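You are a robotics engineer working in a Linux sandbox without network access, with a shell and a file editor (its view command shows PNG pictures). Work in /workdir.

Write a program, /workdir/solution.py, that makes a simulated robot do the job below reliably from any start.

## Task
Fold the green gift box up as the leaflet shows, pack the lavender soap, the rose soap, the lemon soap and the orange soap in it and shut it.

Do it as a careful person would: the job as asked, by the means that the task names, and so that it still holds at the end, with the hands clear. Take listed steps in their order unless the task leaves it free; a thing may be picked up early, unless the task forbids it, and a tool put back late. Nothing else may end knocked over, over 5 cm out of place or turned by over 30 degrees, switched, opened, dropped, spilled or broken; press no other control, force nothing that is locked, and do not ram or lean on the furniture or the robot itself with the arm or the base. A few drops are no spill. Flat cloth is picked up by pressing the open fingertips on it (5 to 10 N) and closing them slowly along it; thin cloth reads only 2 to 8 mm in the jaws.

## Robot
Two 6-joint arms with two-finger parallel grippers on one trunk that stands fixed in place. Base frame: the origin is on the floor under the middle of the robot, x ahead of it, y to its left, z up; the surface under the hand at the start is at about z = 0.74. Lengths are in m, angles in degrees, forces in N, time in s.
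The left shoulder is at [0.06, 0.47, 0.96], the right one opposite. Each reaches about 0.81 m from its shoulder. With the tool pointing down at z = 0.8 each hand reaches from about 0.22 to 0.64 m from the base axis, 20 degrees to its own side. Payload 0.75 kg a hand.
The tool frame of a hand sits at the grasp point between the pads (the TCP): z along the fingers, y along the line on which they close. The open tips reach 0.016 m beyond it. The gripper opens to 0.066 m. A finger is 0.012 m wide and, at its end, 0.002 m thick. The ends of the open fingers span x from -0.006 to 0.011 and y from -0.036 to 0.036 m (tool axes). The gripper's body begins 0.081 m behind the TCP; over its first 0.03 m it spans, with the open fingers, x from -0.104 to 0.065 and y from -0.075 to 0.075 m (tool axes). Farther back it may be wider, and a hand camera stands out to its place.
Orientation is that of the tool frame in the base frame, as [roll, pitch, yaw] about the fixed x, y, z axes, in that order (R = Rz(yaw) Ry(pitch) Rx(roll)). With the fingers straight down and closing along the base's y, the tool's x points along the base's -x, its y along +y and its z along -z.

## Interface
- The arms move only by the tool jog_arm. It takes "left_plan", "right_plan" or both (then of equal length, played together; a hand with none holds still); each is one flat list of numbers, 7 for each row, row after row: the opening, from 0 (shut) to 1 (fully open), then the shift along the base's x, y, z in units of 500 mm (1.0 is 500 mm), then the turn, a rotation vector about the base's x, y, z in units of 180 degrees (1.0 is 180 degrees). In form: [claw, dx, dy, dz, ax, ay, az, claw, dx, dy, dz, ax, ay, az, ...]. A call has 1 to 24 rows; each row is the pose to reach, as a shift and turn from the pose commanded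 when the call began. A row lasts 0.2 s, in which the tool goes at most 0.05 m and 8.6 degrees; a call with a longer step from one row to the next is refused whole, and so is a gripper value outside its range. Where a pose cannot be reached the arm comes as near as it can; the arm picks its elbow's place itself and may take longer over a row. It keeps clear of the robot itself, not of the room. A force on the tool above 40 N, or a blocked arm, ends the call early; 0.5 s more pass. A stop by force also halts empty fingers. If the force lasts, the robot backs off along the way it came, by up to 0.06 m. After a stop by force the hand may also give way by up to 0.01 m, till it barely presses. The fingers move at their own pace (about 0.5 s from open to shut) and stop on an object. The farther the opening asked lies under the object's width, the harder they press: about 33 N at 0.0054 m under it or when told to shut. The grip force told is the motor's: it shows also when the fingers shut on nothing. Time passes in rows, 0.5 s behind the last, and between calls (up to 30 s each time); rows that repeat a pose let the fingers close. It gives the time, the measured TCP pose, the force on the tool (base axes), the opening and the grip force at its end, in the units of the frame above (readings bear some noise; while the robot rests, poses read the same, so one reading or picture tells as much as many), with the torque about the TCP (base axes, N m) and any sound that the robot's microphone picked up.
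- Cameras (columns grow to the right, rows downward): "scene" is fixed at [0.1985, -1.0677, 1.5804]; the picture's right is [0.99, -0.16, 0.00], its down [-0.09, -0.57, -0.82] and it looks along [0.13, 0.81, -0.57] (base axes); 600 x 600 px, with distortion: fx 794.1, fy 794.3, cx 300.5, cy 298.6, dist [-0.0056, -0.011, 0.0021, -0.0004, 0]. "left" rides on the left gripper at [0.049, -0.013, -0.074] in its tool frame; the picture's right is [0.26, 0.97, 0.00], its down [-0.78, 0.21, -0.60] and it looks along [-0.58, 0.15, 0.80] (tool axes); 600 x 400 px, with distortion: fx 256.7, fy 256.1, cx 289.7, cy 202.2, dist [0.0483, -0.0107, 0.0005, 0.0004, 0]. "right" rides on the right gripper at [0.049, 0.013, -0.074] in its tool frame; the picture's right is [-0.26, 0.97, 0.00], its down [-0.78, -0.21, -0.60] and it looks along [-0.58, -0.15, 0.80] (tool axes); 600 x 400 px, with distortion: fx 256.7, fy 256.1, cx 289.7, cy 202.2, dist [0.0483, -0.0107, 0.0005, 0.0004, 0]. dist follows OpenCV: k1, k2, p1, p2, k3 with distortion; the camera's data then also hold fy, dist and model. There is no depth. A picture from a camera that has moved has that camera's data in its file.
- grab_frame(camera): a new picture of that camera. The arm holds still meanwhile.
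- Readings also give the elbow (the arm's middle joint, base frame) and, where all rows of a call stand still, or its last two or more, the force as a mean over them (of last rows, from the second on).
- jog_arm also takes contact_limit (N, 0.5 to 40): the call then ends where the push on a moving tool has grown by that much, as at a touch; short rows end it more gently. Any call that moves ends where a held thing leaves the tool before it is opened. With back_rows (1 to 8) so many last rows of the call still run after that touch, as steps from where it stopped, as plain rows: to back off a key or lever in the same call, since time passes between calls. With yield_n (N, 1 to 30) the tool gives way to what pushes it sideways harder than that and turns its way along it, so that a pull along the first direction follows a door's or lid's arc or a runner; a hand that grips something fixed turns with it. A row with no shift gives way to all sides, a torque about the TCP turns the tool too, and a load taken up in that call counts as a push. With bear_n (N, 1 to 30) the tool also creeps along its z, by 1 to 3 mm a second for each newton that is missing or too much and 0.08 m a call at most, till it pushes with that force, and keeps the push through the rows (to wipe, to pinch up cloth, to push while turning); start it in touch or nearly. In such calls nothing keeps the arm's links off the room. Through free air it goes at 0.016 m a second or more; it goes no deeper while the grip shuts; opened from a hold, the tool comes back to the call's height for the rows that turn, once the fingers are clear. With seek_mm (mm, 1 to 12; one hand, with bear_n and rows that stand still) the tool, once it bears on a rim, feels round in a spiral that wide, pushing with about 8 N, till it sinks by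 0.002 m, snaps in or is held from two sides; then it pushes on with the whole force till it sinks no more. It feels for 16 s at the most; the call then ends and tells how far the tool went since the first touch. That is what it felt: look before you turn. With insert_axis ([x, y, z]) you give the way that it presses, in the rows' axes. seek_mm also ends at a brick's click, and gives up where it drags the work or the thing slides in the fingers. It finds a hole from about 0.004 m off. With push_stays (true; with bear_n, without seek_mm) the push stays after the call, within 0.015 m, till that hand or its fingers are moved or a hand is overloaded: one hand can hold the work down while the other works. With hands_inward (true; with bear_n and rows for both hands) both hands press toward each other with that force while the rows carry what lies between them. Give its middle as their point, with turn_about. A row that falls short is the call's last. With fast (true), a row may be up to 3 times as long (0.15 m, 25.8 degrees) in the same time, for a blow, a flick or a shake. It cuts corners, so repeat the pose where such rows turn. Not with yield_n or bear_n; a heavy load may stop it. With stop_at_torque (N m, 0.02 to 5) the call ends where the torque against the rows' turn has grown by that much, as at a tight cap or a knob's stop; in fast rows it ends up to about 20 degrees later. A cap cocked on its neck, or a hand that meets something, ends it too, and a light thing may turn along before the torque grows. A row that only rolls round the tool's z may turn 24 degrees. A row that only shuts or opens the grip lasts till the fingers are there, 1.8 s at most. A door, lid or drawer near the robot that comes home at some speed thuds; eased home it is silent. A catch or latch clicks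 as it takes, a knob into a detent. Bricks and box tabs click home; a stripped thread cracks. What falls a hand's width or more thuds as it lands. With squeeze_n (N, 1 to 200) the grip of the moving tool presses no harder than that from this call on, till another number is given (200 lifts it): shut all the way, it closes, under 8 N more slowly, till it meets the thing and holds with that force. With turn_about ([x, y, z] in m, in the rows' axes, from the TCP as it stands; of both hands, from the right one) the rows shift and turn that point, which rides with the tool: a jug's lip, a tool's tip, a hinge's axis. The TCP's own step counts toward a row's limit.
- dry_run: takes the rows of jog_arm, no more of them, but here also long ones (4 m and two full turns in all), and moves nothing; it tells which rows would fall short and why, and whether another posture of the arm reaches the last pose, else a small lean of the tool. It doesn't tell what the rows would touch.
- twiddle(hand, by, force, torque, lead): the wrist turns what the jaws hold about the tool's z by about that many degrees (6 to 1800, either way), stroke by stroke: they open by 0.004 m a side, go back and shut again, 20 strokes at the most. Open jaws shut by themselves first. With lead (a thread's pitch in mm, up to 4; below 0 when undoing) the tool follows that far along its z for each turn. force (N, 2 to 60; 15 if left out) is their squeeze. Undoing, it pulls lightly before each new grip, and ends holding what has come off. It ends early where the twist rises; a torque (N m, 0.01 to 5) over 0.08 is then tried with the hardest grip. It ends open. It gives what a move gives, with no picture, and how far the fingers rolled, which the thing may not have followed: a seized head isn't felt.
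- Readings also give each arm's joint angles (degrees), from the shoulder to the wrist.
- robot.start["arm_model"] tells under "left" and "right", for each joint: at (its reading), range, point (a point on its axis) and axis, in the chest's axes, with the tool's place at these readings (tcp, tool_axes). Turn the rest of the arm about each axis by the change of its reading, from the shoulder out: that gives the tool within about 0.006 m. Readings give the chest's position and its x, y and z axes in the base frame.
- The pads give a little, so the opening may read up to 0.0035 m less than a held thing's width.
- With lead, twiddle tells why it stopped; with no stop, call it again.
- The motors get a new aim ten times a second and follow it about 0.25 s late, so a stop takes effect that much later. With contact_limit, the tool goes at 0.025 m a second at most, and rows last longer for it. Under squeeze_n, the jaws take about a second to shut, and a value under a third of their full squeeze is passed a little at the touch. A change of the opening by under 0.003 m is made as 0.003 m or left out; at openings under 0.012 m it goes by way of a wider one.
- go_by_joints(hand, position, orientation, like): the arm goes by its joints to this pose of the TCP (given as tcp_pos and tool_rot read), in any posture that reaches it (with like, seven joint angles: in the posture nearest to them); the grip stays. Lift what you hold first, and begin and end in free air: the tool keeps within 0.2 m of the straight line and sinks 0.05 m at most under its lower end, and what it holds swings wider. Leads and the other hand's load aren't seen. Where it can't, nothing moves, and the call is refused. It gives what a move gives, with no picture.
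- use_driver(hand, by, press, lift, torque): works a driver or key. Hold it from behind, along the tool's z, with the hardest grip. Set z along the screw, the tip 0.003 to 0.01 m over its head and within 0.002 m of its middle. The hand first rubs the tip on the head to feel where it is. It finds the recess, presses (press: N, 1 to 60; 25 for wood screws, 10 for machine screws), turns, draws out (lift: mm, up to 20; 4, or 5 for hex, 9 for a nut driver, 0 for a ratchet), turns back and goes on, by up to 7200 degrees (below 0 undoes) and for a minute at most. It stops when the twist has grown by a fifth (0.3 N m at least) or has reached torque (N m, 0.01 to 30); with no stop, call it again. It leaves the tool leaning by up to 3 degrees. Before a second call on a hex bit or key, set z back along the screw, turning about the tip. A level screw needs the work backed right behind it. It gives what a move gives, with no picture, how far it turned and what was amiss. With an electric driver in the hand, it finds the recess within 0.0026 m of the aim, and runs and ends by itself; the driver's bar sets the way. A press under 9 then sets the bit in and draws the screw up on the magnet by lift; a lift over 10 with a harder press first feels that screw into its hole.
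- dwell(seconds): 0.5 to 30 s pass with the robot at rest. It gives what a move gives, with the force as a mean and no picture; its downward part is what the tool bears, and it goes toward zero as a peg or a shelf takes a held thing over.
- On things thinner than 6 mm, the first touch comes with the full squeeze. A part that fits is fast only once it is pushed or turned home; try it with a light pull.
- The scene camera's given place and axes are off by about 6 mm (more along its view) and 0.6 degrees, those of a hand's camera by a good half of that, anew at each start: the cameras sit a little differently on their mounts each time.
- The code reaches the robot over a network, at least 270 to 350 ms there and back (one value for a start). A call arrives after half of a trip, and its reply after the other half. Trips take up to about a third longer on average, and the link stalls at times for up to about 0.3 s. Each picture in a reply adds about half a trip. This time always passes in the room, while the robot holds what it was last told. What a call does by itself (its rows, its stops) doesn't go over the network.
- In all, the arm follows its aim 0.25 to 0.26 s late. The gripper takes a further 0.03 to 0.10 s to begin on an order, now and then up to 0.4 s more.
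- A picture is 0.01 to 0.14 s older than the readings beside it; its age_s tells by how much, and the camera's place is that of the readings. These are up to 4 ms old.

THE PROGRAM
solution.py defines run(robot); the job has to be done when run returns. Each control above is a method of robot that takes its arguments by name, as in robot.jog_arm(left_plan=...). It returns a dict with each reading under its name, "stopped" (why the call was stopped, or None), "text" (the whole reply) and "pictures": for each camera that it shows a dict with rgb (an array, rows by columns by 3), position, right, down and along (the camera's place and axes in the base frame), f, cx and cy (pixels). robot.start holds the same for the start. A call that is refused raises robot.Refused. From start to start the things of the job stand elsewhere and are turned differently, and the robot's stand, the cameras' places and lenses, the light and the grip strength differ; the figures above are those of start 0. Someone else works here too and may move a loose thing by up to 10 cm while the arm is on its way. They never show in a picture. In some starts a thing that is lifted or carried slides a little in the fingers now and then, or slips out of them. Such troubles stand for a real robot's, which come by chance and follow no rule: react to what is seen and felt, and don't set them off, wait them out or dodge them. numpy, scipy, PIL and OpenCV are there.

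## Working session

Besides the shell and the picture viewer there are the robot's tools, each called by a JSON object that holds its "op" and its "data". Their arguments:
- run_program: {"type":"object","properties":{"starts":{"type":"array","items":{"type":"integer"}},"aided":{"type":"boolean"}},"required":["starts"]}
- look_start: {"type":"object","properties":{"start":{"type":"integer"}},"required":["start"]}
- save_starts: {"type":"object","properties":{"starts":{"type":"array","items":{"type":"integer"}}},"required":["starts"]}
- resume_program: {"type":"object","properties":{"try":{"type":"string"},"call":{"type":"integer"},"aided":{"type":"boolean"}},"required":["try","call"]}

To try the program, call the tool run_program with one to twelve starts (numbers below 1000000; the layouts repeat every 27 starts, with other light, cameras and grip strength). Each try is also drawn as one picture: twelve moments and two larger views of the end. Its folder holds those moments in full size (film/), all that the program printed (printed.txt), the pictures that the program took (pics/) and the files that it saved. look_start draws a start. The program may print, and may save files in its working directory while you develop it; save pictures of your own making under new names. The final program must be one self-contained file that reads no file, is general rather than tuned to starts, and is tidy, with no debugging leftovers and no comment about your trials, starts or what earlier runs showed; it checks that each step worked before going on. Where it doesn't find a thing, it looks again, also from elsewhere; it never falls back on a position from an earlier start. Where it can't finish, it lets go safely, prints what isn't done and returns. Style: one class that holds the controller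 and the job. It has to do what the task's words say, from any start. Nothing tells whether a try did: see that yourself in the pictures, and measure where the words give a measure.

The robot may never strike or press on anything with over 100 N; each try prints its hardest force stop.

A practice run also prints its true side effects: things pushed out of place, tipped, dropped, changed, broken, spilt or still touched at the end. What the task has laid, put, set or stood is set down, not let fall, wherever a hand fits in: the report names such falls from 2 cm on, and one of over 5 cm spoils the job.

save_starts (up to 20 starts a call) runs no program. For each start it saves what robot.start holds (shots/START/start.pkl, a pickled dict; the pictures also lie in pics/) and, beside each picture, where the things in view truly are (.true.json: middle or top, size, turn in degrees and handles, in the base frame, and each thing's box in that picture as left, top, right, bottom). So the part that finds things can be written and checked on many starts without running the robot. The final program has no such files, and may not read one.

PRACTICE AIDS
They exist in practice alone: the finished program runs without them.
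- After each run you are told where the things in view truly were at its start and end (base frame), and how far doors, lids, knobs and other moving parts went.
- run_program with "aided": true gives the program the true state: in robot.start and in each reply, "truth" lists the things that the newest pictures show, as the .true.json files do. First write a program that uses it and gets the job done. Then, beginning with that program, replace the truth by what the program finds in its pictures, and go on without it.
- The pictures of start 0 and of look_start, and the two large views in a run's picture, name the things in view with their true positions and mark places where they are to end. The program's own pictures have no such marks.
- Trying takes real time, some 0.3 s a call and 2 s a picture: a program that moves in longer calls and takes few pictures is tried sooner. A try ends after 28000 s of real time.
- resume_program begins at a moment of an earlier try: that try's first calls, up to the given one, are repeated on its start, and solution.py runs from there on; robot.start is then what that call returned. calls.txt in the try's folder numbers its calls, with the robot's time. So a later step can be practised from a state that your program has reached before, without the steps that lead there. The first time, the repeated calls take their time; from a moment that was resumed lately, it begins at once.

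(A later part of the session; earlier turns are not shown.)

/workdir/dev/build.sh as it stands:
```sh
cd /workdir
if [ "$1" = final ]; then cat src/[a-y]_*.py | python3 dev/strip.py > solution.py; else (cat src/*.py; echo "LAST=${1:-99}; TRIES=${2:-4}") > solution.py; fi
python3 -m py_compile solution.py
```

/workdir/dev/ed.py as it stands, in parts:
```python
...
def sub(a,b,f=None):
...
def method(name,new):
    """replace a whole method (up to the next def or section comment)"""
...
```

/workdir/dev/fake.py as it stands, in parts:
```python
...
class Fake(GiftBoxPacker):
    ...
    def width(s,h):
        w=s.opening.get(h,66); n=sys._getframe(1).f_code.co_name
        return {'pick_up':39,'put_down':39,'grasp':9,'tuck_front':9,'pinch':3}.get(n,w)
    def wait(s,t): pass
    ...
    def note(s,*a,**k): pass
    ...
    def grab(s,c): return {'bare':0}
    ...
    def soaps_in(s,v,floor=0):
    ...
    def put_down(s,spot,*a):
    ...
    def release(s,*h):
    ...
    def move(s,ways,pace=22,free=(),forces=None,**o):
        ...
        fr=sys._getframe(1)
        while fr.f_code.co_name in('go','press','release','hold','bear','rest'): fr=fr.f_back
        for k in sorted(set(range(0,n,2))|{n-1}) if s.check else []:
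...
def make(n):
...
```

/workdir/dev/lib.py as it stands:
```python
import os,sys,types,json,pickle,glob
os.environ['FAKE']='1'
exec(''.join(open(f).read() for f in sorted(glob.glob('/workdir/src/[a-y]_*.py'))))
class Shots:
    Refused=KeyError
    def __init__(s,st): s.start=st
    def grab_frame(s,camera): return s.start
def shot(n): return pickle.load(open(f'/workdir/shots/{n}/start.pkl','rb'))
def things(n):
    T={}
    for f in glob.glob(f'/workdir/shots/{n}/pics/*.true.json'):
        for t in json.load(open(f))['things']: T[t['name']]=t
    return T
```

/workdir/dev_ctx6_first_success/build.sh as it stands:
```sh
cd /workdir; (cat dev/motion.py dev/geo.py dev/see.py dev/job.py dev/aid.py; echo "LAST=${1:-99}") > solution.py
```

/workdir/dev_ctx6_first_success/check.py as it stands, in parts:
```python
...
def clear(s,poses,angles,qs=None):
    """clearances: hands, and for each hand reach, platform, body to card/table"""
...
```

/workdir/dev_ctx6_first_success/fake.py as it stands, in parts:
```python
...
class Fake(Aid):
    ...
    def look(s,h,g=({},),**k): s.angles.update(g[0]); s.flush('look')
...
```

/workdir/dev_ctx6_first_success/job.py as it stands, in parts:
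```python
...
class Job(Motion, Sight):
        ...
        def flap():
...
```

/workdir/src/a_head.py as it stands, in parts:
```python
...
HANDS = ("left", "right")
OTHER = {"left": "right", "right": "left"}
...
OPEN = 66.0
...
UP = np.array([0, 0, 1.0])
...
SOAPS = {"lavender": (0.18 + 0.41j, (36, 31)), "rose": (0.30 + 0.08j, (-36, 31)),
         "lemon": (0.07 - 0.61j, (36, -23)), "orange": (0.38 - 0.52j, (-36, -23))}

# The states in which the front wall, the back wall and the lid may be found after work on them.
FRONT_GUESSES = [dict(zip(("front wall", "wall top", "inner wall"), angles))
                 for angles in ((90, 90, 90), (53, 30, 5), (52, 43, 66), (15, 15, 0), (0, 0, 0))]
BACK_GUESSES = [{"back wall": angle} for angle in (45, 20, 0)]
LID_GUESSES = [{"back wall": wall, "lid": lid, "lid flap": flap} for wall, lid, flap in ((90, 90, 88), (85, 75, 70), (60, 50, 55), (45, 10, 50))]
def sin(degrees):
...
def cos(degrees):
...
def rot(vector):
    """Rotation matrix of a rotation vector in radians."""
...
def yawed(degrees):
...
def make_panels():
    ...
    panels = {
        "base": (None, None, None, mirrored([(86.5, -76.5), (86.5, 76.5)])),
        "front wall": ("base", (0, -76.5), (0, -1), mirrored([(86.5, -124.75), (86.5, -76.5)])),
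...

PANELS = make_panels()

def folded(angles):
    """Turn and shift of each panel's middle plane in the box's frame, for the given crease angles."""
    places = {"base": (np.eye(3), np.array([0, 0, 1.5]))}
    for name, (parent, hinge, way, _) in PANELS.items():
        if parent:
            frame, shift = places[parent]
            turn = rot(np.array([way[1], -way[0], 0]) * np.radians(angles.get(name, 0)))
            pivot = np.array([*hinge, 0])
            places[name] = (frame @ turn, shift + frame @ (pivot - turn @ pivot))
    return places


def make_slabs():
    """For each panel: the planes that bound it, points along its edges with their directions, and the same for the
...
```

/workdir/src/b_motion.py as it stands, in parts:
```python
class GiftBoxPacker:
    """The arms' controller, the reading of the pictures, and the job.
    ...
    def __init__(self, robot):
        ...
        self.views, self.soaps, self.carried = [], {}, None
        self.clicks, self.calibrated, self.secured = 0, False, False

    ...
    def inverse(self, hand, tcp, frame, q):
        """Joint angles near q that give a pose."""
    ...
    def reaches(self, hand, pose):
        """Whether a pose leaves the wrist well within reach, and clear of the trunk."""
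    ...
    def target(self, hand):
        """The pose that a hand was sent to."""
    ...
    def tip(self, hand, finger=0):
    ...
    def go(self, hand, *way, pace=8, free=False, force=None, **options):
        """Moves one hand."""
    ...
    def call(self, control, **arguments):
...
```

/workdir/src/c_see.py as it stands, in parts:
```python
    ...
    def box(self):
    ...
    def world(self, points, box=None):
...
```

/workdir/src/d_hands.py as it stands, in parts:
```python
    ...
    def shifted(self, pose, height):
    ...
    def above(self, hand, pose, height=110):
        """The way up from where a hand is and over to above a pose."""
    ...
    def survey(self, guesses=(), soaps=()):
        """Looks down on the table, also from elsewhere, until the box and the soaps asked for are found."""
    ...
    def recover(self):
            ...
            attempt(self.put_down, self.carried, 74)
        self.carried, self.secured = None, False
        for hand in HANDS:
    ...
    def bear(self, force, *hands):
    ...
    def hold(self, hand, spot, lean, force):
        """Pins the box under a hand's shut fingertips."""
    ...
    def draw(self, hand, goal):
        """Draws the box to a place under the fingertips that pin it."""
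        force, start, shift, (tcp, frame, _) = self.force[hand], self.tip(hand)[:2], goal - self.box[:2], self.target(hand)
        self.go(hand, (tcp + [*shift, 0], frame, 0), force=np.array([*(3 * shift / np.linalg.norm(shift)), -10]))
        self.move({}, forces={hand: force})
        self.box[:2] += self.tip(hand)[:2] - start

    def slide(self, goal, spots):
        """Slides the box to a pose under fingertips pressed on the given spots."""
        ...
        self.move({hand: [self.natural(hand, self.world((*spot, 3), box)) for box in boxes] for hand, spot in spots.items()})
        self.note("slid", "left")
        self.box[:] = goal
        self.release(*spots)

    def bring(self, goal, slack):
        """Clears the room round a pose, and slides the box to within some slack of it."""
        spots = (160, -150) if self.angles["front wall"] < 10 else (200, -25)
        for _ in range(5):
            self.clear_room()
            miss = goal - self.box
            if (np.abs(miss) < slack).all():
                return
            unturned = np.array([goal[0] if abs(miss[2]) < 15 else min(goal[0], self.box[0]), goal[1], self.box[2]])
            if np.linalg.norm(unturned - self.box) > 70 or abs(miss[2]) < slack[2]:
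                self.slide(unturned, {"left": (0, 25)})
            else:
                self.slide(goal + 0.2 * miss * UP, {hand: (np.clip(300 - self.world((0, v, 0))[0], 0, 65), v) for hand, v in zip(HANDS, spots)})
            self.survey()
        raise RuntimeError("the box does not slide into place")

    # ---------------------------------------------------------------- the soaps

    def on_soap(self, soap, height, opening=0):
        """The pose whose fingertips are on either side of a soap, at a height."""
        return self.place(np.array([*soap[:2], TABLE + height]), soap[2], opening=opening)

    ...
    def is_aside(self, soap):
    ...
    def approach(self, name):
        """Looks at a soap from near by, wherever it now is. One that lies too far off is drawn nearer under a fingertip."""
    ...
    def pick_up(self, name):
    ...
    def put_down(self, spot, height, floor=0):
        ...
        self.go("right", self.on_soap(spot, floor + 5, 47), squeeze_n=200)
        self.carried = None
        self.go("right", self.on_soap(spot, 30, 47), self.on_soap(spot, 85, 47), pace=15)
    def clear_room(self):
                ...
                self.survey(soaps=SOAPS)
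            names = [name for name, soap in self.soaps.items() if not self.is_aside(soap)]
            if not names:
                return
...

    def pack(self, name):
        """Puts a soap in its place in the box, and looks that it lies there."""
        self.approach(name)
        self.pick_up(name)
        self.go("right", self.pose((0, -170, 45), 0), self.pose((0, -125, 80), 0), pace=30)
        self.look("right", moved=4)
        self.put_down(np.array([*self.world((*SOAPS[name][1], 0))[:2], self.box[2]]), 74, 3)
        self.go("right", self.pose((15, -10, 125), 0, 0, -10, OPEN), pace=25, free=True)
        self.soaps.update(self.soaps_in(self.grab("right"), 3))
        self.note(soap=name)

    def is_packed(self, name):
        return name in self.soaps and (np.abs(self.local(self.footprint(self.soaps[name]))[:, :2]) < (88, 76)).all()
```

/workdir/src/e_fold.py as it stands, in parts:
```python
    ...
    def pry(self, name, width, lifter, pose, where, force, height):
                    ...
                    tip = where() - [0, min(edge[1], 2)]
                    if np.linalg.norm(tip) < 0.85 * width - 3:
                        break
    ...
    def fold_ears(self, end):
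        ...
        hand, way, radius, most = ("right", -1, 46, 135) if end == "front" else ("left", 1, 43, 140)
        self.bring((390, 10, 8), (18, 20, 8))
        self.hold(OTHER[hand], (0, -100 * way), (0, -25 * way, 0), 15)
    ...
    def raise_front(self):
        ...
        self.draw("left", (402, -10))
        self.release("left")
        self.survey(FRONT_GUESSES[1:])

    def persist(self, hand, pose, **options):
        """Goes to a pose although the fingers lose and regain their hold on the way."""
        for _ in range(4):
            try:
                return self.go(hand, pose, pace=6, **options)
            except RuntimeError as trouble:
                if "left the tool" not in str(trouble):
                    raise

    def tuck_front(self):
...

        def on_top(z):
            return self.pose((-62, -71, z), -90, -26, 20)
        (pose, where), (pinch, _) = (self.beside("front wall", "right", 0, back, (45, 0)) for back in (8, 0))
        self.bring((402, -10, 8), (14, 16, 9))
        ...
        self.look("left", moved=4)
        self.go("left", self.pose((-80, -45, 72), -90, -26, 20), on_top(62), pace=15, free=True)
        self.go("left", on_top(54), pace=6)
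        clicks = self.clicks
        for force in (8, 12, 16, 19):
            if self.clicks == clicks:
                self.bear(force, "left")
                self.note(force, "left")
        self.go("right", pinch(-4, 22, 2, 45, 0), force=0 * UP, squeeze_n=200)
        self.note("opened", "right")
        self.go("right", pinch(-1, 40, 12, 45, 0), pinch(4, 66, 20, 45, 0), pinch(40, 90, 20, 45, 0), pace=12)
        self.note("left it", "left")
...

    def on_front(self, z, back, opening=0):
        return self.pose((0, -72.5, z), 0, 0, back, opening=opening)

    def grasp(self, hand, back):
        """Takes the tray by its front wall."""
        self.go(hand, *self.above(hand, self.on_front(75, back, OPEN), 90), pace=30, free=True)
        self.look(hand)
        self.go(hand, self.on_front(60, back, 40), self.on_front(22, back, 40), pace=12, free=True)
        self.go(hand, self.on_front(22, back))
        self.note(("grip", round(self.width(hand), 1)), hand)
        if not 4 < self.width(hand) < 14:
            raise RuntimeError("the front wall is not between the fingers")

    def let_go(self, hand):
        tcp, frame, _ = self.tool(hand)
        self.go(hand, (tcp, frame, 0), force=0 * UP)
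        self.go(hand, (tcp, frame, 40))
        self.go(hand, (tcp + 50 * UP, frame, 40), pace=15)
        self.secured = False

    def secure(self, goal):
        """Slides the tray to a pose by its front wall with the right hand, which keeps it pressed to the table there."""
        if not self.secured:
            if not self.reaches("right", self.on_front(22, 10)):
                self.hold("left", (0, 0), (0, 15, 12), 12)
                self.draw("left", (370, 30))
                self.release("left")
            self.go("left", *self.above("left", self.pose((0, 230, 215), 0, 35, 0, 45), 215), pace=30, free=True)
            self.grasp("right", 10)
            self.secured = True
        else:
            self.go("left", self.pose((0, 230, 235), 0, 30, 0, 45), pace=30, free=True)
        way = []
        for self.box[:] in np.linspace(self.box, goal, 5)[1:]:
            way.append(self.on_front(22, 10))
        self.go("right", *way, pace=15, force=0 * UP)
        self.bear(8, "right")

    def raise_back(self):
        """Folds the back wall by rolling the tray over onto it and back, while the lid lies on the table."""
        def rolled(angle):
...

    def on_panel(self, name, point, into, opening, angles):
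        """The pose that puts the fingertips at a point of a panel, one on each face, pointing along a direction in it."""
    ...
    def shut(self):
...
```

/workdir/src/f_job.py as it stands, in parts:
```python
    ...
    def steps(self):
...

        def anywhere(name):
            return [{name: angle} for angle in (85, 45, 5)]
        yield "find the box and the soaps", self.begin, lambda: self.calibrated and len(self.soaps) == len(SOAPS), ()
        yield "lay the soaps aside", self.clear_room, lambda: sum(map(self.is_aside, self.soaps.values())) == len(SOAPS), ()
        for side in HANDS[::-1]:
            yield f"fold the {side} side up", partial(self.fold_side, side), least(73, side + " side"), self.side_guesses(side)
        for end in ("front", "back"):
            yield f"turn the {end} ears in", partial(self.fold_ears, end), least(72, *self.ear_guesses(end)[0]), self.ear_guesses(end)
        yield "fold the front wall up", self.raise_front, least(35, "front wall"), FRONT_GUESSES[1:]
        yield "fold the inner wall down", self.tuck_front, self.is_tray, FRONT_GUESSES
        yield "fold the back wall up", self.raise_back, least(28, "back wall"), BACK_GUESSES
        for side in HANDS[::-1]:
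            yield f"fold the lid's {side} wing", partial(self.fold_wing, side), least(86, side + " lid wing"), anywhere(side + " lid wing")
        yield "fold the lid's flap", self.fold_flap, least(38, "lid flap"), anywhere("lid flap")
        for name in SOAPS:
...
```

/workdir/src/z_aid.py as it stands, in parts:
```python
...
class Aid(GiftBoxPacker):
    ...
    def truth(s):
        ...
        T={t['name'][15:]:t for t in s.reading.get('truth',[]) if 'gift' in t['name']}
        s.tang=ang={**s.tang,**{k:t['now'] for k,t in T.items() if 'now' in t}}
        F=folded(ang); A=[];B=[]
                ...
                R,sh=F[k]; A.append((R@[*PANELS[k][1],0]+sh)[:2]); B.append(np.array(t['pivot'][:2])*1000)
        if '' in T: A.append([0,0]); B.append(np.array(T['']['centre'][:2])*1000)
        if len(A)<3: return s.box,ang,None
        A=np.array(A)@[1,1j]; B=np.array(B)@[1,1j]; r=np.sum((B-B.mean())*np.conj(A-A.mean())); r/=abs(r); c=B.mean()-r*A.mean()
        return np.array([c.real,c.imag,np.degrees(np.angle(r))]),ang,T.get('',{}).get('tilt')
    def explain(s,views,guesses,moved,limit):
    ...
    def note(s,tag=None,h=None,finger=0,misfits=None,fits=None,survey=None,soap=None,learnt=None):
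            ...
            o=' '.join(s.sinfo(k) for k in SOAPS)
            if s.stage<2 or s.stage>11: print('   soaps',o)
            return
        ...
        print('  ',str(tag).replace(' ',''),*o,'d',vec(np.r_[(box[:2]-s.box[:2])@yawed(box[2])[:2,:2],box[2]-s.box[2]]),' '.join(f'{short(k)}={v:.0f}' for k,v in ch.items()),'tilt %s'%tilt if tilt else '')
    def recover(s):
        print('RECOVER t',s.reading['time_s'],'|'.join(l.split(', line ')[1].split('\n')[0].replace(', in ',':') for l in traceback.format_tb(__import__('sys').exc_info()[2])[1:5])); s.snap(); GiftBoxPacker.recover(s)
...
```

```bash
cd /workdir && sed -n '/^== 3 /,/RECOVER/p' runs/058_start19/log.txt | cut -c1-110 | tail -5; cat > dev/x.py <<'EOF'
import sys; sys.argv=['','none']
exec(open('dev/fake.py').read())
s=make(7); s.box[:]=(402,-10,8); ang={'front wall':90,'wall top':70,'inner wall':110,'left side':90,'right side':90,'left front ear':90,'right front ear':90,'left back ear':90,'right back ear':90}
def ev(L,R):
    P={'left':L,'right':R}; qs={h:s.inverse(h,*P[h][:2],s.chain[h]['zero']) for h in P}
    return clear(s,P,ang,qs)
pose,_=s.beside("front wall","right",0,0,(45,0))
for ul,hd,side,back in ((-50,-90,0,58),(-60,-90,0,58),(-50,-90,-10,58),(-45,-75,0,58),(-45,-65,0,58),(-35,-65,0,58),(-45,-75,0,52),(-45,-75,0,63)):
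    fr=s.pose((0,0,0),hd,side,back)[1]; L=s.world((ul,-71,53))-fr@[13,0,-8],fr,0
    try:
        c=ev(L,pose(-4,15,0,0,0)); up2=[ev(L,pose(-4+o,z,l,45,0))['hh'] for o,z,l in ((0,22,2),(3,40,12),(8,66,20),(44,90,20))]
        print('|',ul,hd,side,back,'hh %.0f'%c['hh'],np.array(up2),'lplat %.0f lbody %.0f lreach %.0f j5 %.0f wx %.0f'%(c['lplat'],c['lbody'],c['lreach'],c['lj5'],(L[0]-200*L[1][:,2])[0]))
    except RuntimeError as e: print(e)
EOF
python3 dev/x.py
```

```text
   up R 3,23 lag -9,5,-3 d 17,-5,-2 ls=64 
   arc R -28,19 lag 0,6,7 d 19,-4,-2 lbe=-8 ls=138 lfe=-8 
LOOK 16 r 438,30,12 err -8,5,1 mis .02/.02/.02/.23 ls=84/84 rs=84/82 
Trying to fold the left side up: a row fell short
RECOVER t 425.4 910:fold_side|695:draw|268:go|262:move
| -50 -90 0 58 hh 3 [ 2.  2. 12. 49.] lplat 102 lbody 10 lreach 106 j5 24 wx 341
| -60 -90 0 58 hh 3 [ 7. 12. 19. 52.] lplat 92 lbody 1 lreach 110 j5 23 wx 331
| -50 -90 -10 58 hh 8 [ 7. 15. 23. 52.] lplat 93 lbody 10 lreach 114 j5 19 wx 321
| -45 -75 0 58 hh 6 [ 8. 15. 31. 55.] lplat 91 lbody 2 lreach 116 j5 13 wx 306
| -45 -65 0 58 hh 10 [13. 24. 42. 58.] lplat 77 lbody 2 lreach 117 j5 13 wx 282
| -35 -65 0 58 hh 1 [ 6. 18. 38. 48.] lplat 85 lbody 1 lreach 113 j5 12 wx 292
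| -45 -75 0 52 hh 5 [ 6. 10. 23. 47.] lplat 93 lbody 3 lreach 105 j5 6 wx 311
| -45 -75 0 63 hh 7 [10. 20. 37. 63.] lplat 89 lbody 1 lreach 123 j5 21 wx 303
```

```bash
cd /workdir; sed -n '1024p;1012p' runs/058_start26/solution.py; sed -n '/^== 7 /,/RECOVER/p' runs/058_start26/log.txt | cut -c1-130 | tail -12; git status 2>/dev/null | head -2; ls runs/058_start26 | head -30 | tr '\n' ' '
```

```text
        self.go("right", *way, *self.over_front(pose, 95, 115, 130))
        self.go("left", self.pose((-60, -10, 95), -90, -20, 30, OPEN), pace=25, free=True)
LOOK 33 l 402,-5,15 err -5,0,0 mis .03 fw=52/51 wt=29/32 iw=4/1 ls=84/82 lfe=82/84 lbe=88/89 rs=82/83 rfe=87/89 rbe=88/90 
   closed L -12,26,32 lag -2,1,-3 d 11,-2,1 lbe=81 rbe=86 rfe=89 ls=92 iw=1 wt=32 fw=51 lfe=89 
   rolled R -40,30 lag 3,1,5 d 11,-2,1 lbe=83 rfe=93 rs=87 iw=54 wt=71 fw=90 
   (43.3,0.8) R -40,28 lag 2,3,6 d 11,-2,1  
   (37.0,0.7) R -33,20 lag 1,0,2 d 11,-2,1 iw=67 wt=74 
   (29.2,2.8) R -26,20 lag 3,-1,6 d 12,-1,1 iw=77 
   (20.7,3.4) R -19,18 lag 3,-1,4 d 12,0,2 lbe=86 iw=88 wt=78 
   (14.1,2.5) R -14,14 lag 0,0,1 d 11,1,1 rfe=90 iw=105 wt=70 
   (8.5,22.9) R -10,14 lag -1,2,-1 d 10,0,1 iw=109 
   (9.2,9.2) R -10,11 lag 0,2,1 d 11,0,1  tilt 1
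Trying to fold the inner wall down: a row fell short
RECOVER t 714.5 1024:tuck_front|268:go|262:move|312:play
calls.txt film film.png log.txt pics printed.txt solution.py st_147.2.pkl st_340.8.pkl st_440.4.pkl st_50.2.pkl st_513.7.pkl st_593.0.pkl st_673.9.pkl v001.pkl v002.pkl v003.pkl v004.pkl v005.pkl v006.pkl v007.pkl v008.pkl v009.pkl v010.pkl v011.pkl v012.pkl v013.pkl v014.pkl v015.pkl v016.pkl 
```

```bash
cd /workdir && cp -r src dev/src_ctx9_pinchwings && cat > dev/x.py <<'EOF'
exec(open('dev/ed.py').read())
# model: the tray may be rocked back
sub('''"base": (None, None, None, mirrored''','''"base": (None, (0, 76.5), (0, -1), mirrored''')
t=open('src/a_head.py').read()
a=t.index('def folded('); b=t.index('def make_slabs')
t=t[:a]+'''def folded(angles):
    """Turn and shift of each panel's middle plane in the box's frame, for the given crease angles. The base's own angle
    is how far it is rocked up on its back edge."""
    places = {}
    for name, (parent, hinge, way, _) in PANELS.items():
        frame, shift = places[parent] if parent else (np.eye(3), 1.5 * UP)
        turn = rot(np.array([way[1], -way[0], 0]) * np.radians(angles.get(name, 0)))
        pivot = np.array([*hinge, 0])
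        places[name] = (frame @ turn, shift + frame @ (pivot - turn @ pivot))
    return places


'''+t[b:]
open('src/a_head.py','w').write(t)
sub('''BACK_GUESSES = [{"back wall": angle} for angle in (45, 20, 0)]''','''BACK_GUESSES = [{"base": base, "back wall": wall} for base, wall in ((38, 38), (0, 38), (0, 5))]''')
sub('''# The states in which''','''# For the panels that are folded over on the table, by the way they point: the hand that lifts one, with its heading and
# lean; the other hand's distance from the crease, its leans and its force; and where the pinned panel is to lie.
STANCES = {(1, 0): ("left", -90, 22, 103, (-12, -19, 21), 20, (355, 30)),
           (-1, 0): ("right", 90, 20, 103, (42, 0, -21), 16, (405, 20)),
           (0, 1): ("left", 0, 5, 115, (0, -25, 15), 18, (365, 60))}
PACKING = (360, -35, 8)

# The states in which''')
sub("if np.linalg.norm(tip) < 0.85 * width - 3:","if np.linalg.norm(tip) < 0.65 * width:")
method('fold_side','''
    def fold_over(self, name, width, most, seconds, depth=np.inf):
        """Lifts a panel off the table, folds it over and holds it so, while the other hand pins the panel that it hangs
        on. The fingertip aims at the most angle, and presses on until it is down to the depth."""
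        hinge, way = (np.array(vector, float) for vector in PANELS[name][1:3])
        lifter, heading, back, apart, lean, force, middle = STANCES[PANELS[name][2]]
        holder, on_lid = OTHER[lifter], PANELS[name][0] == "lid"
        goal = np.array([*middle, 8]) - on_lid * 205 * yawed(8)[:, 1]
        self.bring(goal, (60 if lifter == "right" else 25, 35, 180 if on_lid else 5))
        pose, where = self.beside(name, lifter, heading, back)
        self.hold(holder, hinge - apart * way, lean, force)
        goal = middle - on_lid * 205 * yawed(self.box[2])[:2, 1]
        if self.angles[name] < 10:
            self.draw(holder, goal)
            self.pry(name, width, lifter, pose, where, 16, 0.4 * width)
        self.draw(holder, goal)
        self.go(lifter, *self.above(lifter, pose(width + 12, 50, 6), 50), pose(width + 12, 50, 6), pace=25, free=True)
        self.look(lifter, [{name: max(self.angles[name], 7)}])
        self.go(lifter, pose(width + 9, 8, 14), pace=12, free=True)
        self.go(lifter, pose(width + 6, -1, 14), pose(width - 11, -1, 16), pace=6)
        self.note("under", lifter, where)
        size = width / 48.5
        low = [(33, 3, 17), (29, 10, 20), (23, 16, 23), (14, 22, 25), (4, 25, 27), (-6, 26, 29)]
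        self.move({lifter: [pose(out * size, z * size, tilt) for out, z, tilt in low]}, 6,
                  forces={holder: yawed(self.box[2]) @ [*(4 * way), -force]})
        self.note("up", lifter, where)
        radius = 30 * size ** 0.5
        arc = [pose(radius * cos(angle), 1.5 + radius * sin(angle), min(36, angle / 4), 100 - angle / 3) for angle in np.linspace(120, most, 4)]
        self.move({lifter: arc}, 6, forces={holder: -0.9 * force * UP})
        self.note("arc", lifter, where)
        for push in range(2, 15, 2):
            if where()[1] > depth:
                self.bear(push, lifter)
                self.note(push, lifter, where)
        self.wait(seconds)
        self.go(lifter, *arc[-2::-1], pose(0, 35 * size, 26), pose(22, width - 5, 20), pose(25, width + 30, 14), pace=10, force=0 * UP)
        self.look(lifter, self.guesses(name))
        self.release(holder)
        self.survey()

    def guesses(self, name):
        """The states in which a panel may be found after it has been folded over."""
        ears = [ear for ear, (parent, *_) in PANELS.items() if parent == name]
        return [{name: angle, **dict.fromkeys(ears, bent)} for angle, bent in [(85, -20)] * len(ears[:1]) + [(86, 0), (48, 0), (5, 0)]]

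    def fold_side(self, side):
        self.fold_over(side + " side", 48.5, 168 if side == "right" else 160, 20)
''')
method('side_guesses','')
for m in ('on_front','grasp','let_go','secure','raise_back','on_panel','pinch','fold_wing'): method(m,'')
method('fold_flap','''
    def on_front(self, z, back, opening=0):
        """The pose with the fingertips on either side of the tray's front wall, however far the tray is rocked back."""
        (tcp, frame, _), hinge = self.pose((0, -72.5, z), 0, 0, back, opening=opening), self.world((0, 76.5, 1.5))
        turn = rot(-np.radians(self.angles["base"]) * yawed(self.box[2])[:, 0])
        return hinge + turn @ (tcp - hinge), turn @ frame, opening

    def grasp(self, hand, back):
        """Takes the tray by its front wall."""
        self.go(hand, *self.above(hand, self.on_front(110, back, OPEN), 170), self.on_front(75, back, OPEN), pace=30, free=True)
        self.look(hand)
        self.go(hand, self.on_front(60, back, 40), self.on_front(22, back, 40), pace=12, free=True)
        self.go(hand, self.on_front(22, back), squeeze_n=200)
        self.note(("grip", round(self.width(hand), 1)), hand)
        if not 4 < self.width(hand) < 14:
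            raise RuntimeError("the front wall is not between the fingers")

    def steer(self, hand, back, goal, rock):
        """Takes the tray that a hand holds to a pose, rocked back by so much."""
        way = []
        for pose in np.linspace((*self.box, self.angles["base"]), (*goal, rock), 9)[1:]:
            self.box[:], self.angles["base"] = pose[:3], pose[3]
            way.append(self.on_front(22, back))
        self.go(hand, *way, pace=15, force=0 * UP)

    def let_go(self, hand, back):
        self.go(hand, self.on_front(22, back, 40))
        self.go(hand, self.on_front(90, back, 40), pace=15)

    def raise_back(self):
        """Folds the back wall by rolling the tray over onto it, while the lid lies on the table. The crease then keeps
        the tray rocked back."""
        self.bring((400, 105, 8), (14, 14, 180))
        self.grasp("left", 0)
        self.steer("left", 0, self.box, 92)
        self.bear(6, "left")
        self.wait(15)
        self.note("held", "left")
        self.steer("left", 0, (390, 60, 8), 42)
        self.let_go("left", 0)
        self.go("left", self.shifted(self.target("left"), 40), pace=20)
        self.angles.update(BACK_GUESSES[0])
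        self.survey(BACK_GUESSES)

    def fold_on_lid(self, name):
        """Folds a wing nearly flat onto the lid, so that it springs back to a right angle; or creases the flap."""
        if self.angles["base"] < 15 or abs(self.box[2] - 8) > 12:
            self.raise_back()
        self.fold_over(name, 40, *((122, 0.5) if name == "lid flap" else (160, 20, 14)))

    def is_placed(self):
        return self.angles["base"] < 4 and (np.abs(self.box - PACKING) < (14, 20, 6)).all()

    def place_tray(self):
        """Sets the tray on its floor, where it is packed and shut."""
        for _ in range(3):
            if self.is_placed():
                return
            if not self.reaches("right", self.on_front(22, 10)):
                self.bring((380, -100 if self.angles["base"] > 15 else 0, 8), (30, 30, 180))
            self.grasp("right", 10)
            self.steer("right", 10, self.box, max(self.angles["base"], 4))
            self.steer("right", 10, PACKING, 4)
            self.steer("right", 10, PACKING, 0)
            self.let_go("right", 10)
            self.survey()
        raise RuntimeError("the tray does not come to its place")
''')
method('bring','''
    def bring(self, goal, slack):
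        """Clears the room round a pose, and slides the box to within some slack of it."""
        spots = (160, -150) if self.angles["front wall"] < 10 else (200, -25)
        for _ in range(6):
            self.clear_room()
            miss = goal - self.box
            if (np.abs(miss) < slack).all():
                return
            turning = abs(miss[2]) > slack[2]
            unturned = np.array([min(goal[0], self.box[0]) if turning and abs(miss[2]) > 15 else goal[0], goal[1], self.box[2]])
            if np.linalg.norm(unturned - self.box) > 70 or not turning:
                spot = (0, 205 if self.angles["base"] > 15 else 25)
                y = self.world((*spot, 0))[1]
                unturned[1] = unturned[1] if y > -50 else min(unturned[1], self.box[1] - y)
                self.slide(unturned, {"left" if y > -50 else "right": spot})
            else:
                self.slide(goal + 0.2 * miss * UP, {hand: (np.clip(300 - self.world((0, v, 0))[0], 0, 65), v) for hand, v in zip(HANDS, spots)})
            self.survey()
        raise RuntimeError("the box does not slide into place")
''')
sub('''        self.note("slid", "left")\n''','')
sub("self.carried, self.secured = None, False","self.carried = None")
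sub("self.clicks, self.calibrated, self.secured = 0, False, False","self.clicks, self.calibrated = 0, False")
sub('''
        def anywhere(name):
            return [{name: angle} for angle in (85, 45, 5)]
''','')
sub('self.side_guesses(side)\n        for end','self.guesses(side + " side")\n        for end')
sub('''        for side in HANDS[::-1]:
            yield f"fold the lid's {side} wing", partial(self.fold_wing, side), least(86, side + " lid wing"), anywhere(side + " lid wing")
        yield "fold the lid's flap", self.fold_flap, least(38, "lid flap"), anywhere("lid flap")
''','''        for name, angle in (("right lid wing", 87), ("left lid wing", 87), ("lid flap", 36)):
            yield f"fold the {name}", partial(self.fold_on_lid, name), least(angle, name), self.guesses(name)
        yield "set the tray down", self.place_tray, self.is_placed, BACK_GUESSES[:2]
''')
# tuck
sub('''        def on_top(z):
            return self.pose((-62, -71, z), -90, -26, 20)
''','''        def on_top(z):
            return self.pose((-62, -73.5, z), -90, -26, 13)
''')
sub('''        self.go("left", self.pose((-60, -10, 95), -90, -20, 30, OPEN), pace=25, free=True)
''','''        self.go("left", self.pose((-30, 40, 95), -90, 5, 20, OPEN), self.pose((-60, 0, 95), -90, -12, 12, OPEN), pace=25, free=True)
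''')
sub('''self.pose((-80, -45, 72), -90, -26, 20), on_top(62)''','''self.pose((-80, -45, 72), -90, -26, 13), on_top(62)''')
sub("for force in (8, 12, 16, 19):\n            if self.clicks == clicks:\n                self.bear(force, \"left\")\n                self.note(force, \"left\")\n","self.bear(13, \"left\")\n        self.note(\"pressed\", \"left\")\n")
sub("        clicks = self.clicks\n","")
sub('''        self.note("opened", "right")
''','''        self.bear(16, "left")
        self.note("opened", "left")
''')
sub('''        self.release("left")
        self.survey(FRONT_GUESSES)
''','''        self.release("left")
        self.survey(FRONT_GUESSES)
        if self.angles["front wall"] > 80:
            frame = self.pose((0, 0, 0), 90, 0, 60)[1]
            down = self.world((0, -71, 52)) - frame @ [13, 0, -8], frame, 0
            self.go("right", *self.above("right", down), self.shifted(down, 20), pace=25, free=True)
            self.go("right", down, pace=6)
            self.bear(14, "right")
            self.note("seated", "right")
            self.release("right")
            self.survey(FRONT_GUESSES)
''')
# packing
method('pack','''
    def pack(self, name):
        """Puts a soap in its place in the box, and looks that it lies there."""
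        self.place_tray()
        self.approach(name)
        if not self.is_packed(name):
            self.pick_up(name)
            self.go("right", self.shifted(self.target("right"), 30), self.pose((0, -125, 80), 0), pace=30)
            self.look("right", moved=4)
            spot = np.array([*self.world((*SOAPS[name][1], 0))[:2], self.box[2]])
            self.put_down(spot, 70, 3)
            self.go("right", self.on_soap(spot, 90, OPEN))
            self.soaps.update(self.soaps_in(self.grab("right"), 3))
            self.note(soap=name)
''')
sub("if not self.is_aside(soap)]\n            if not names","if not (self.is_aside(soap) or self.is_packed(name))]\n            if not names")
sub("return name in self.soaps and (np.abs(","return bool(self.locked) and name in self.soaps and (np.abs(")
sub("s.stage<2 or s.stage>11","s.stage<2 or s.stage>12")
sub("    def recover(s):","""    def call(s,control,**k):
        GiftBoxPacker.call(s,control,**k)
        if 'short' in s.reading['text']: print('   SHORT',[l for l in s.reading['text'].split('\\n') if 'short' in l][0][:400])
    def recover(s):""")
sub("s.tang=ang={**s.tang,**{k:t['now'] for k,t in T.items() if 'now' in t}}","s.tang=ang={**s.tang,**{k:t['now'] for k,t in T.items() if 'now' in t},**({'base':T[''].get('tilt') or 0} if '' in T else {})}")
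sub("if '' in T: A.append([0,0]);","if '' in T: A.append(F['base'][1][:2]);")
sub("return np.array([c.real,c.imag,np.degrees(np.angle(r))]),ang,T.get('',{}).get('tilt')","return np.array([c.real,c.imag,np.degrees(np.angle(r))]),ang,None")
sub("if max(abs(an.get(k,0))","if max(abs(an.get(k,0))") if 0 else 0
EOF
python3 dev/x.py; sed -i "s/'grasp':9,'tuck_front':9,/'grasp':9,'tuck_front':9,'where':w,/" dev/fake.py; sed -i "s/while fr.f_code.co_name in('go','press','release','hold','bear','rest')/while fr.f_code.co_name in('go','press','release','hold','bear','rest','draw','slide','steer')/" dev/fake.py; python3 dev/fake.py 2 2>&1 | tail -40
```

```text
<string>:702: RuntimeWarning: invalid value encountered in divide
Traceback (most recent call last):
  File "/workdir/dev/fake.py", line 63, in <module>
    s.check=s.stage>=first; f()
                            ~^^
  File "<string>", line 941, in fold_side
  File "<string>", line 908, in fold_over
  File "<string>", line 702, in draw
  File "<string>", line 275, in go
  File "/workdir/dev/fake.py", line 49, in move
    GiftBoxPacker.move(s,ways,pace,(),forces,**o)
    ~~~~~~~~~~~~~~~~~~^^^^^^^^^^^^^^^^^^^^^^^^^^^
  File "<string>", line 256, in move
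  File "<string>", line 256, in <genexpr>
ValueError: cannot convert float NaN to integer
```

```bash
cd /workdir && python3 - <<'EOF'
exec(open('dev/ed.py').read())
sub('''        self.go(hand, (tcp + [*shift, 0], frame, 0), force=np.array([*(3 * shift / np.linalg.norm(shift)), -10]))
        self.move({}, forces={hand: force})
        self.box[:2] += self.tip(hand)[:2] - start''','''        if np.linalg.norm(shift) > 6:
            self.go(hand, (tcp + [*shift, 0], frame, 0), force=np.array([*(3 * shift / np.linalg.norm(shift)), -10]))
            self.move({}, forces={hand: force})
            self.box[:2] += self.tip(hand)[:2] - start''')
EOF
python3 dev/fake.py 2 2>&1 | tail -40
```

```text
== fold the right side up
    {'hh': (22, 'survey', 642), 'lj5': (24, 'bring', 732), 'llim': (9, 1, 'fold_over', 924)}
== fold the left side up
    {'hh': (22, 'fold_over', 924), 'lbody': (18, 'fold_over', 906), 'rplat': (16, 'fold_over', 914), 'rj5': (17, 'fold_over', 924), 'llim': (10, 1, 'fold_over', 933)}
== turn the front ears in
    {'rreach': (7, 'fold_ears', 960), 'rbody': (21, 'fold_ears', 961), 'rj5': (23, 'fold_ears', 960), 'rlim': (4, 1, 'fold_ears', 960)}
== turn the back ears in
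    {'lbody': (23, 'fold_ears', 961), 'lj5': (17, 'fold_ears', 961), 'llim': (18, 1, 'fold_ears', 968)}
== fold the front wall up
    {'hh': (30, 'raise_front', 998), 'lbody': (17, 'raise_front', 1005), 'rbody': (24, 'raise_front', 998)}
== fold the inner wall down
    {'hh': (19, 'tuck_front', 1061), 'rbody': (1, 'persist', 1013), 'llim': (16, 1, 'tuck_front', 1063), 'rlim': (12, 1, 'persist', 1013)}
== fold the back wall up
    {'lreach': (19, 'grasp', 1092), 'lbody': (1, 'raise_back', 1117), 'llim': (15, 1, 'grasp', 1095)}
== fold the right lid wing
    {'hh': (24, 'survey', 642), 'lbody': (0, 'bring', 730), 'lj5': (22, 'bring', 730), 'rbody': (20, 'fold_over', 906), 'llim': (11, 1, 'fold_over', 924)}
== fold the left lid wing
    {'hh': (25, 'fold_over', 931), 'rj5': (16, 'fold_over', 924), 'llim': (10, 1, 'fold_over', 933)}
== fold the lid flap
    {'hh': (23, 'fold_over', 924), 'lj5': (18, 'fold_over', 931), 'rbody': (17, 'pry', 884), 'rj5': (20, 'fold_over', 933), 'llim': (19, 1, 'bring', 730)}
== set the tray down
    {'rlim': (20, 4, 'grasp', 1092)}
== pack the lavender soap
    {'rreach': (16, 'pack', 843), 'rlim': (9, 1, 'put_down', 810)}
== pack the rose soap
    {'rreach': (16, 'approach', 776), 'rlim': (14, 1, 'pick_up', 796)}
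== pack the lemon soap
    {'rlim': (18, 1, 'put_down', 809)}
== pack the orange soap
    {}
== shut the lid
    {'hh': (27, 'shut', 1176), 'lbody': (1, 'shut', 1173), 'lj5': (24, 'shut', 1173), 'rbody': (17, 'shut', 1191), 'rlim': (23, 1, 'shut', 1176)}
[(200, np.float64(-25.0)), (250, np.float64(-154.0)), (300, np.float64(-160.0)), (350, np.float64(-153.0)), (400, np.float64(-263.0)), (450, np.float64(-209.0)), (500, np.float64(0.0)), (550, np.float64(0.0))]
```

```bash
cd /workdir && python3 - <<'EOF'
exec(open('dev/ed.py').read())
sub("self.bring((390, 10, 8), (18, 20, 8))","self.bring((388, 5, 8), (14, 15, 7))")
EOF
sh dev/build.sh 99 3; python3 dev/fake.py 18 | tail -1
```

```text
(no output)
```

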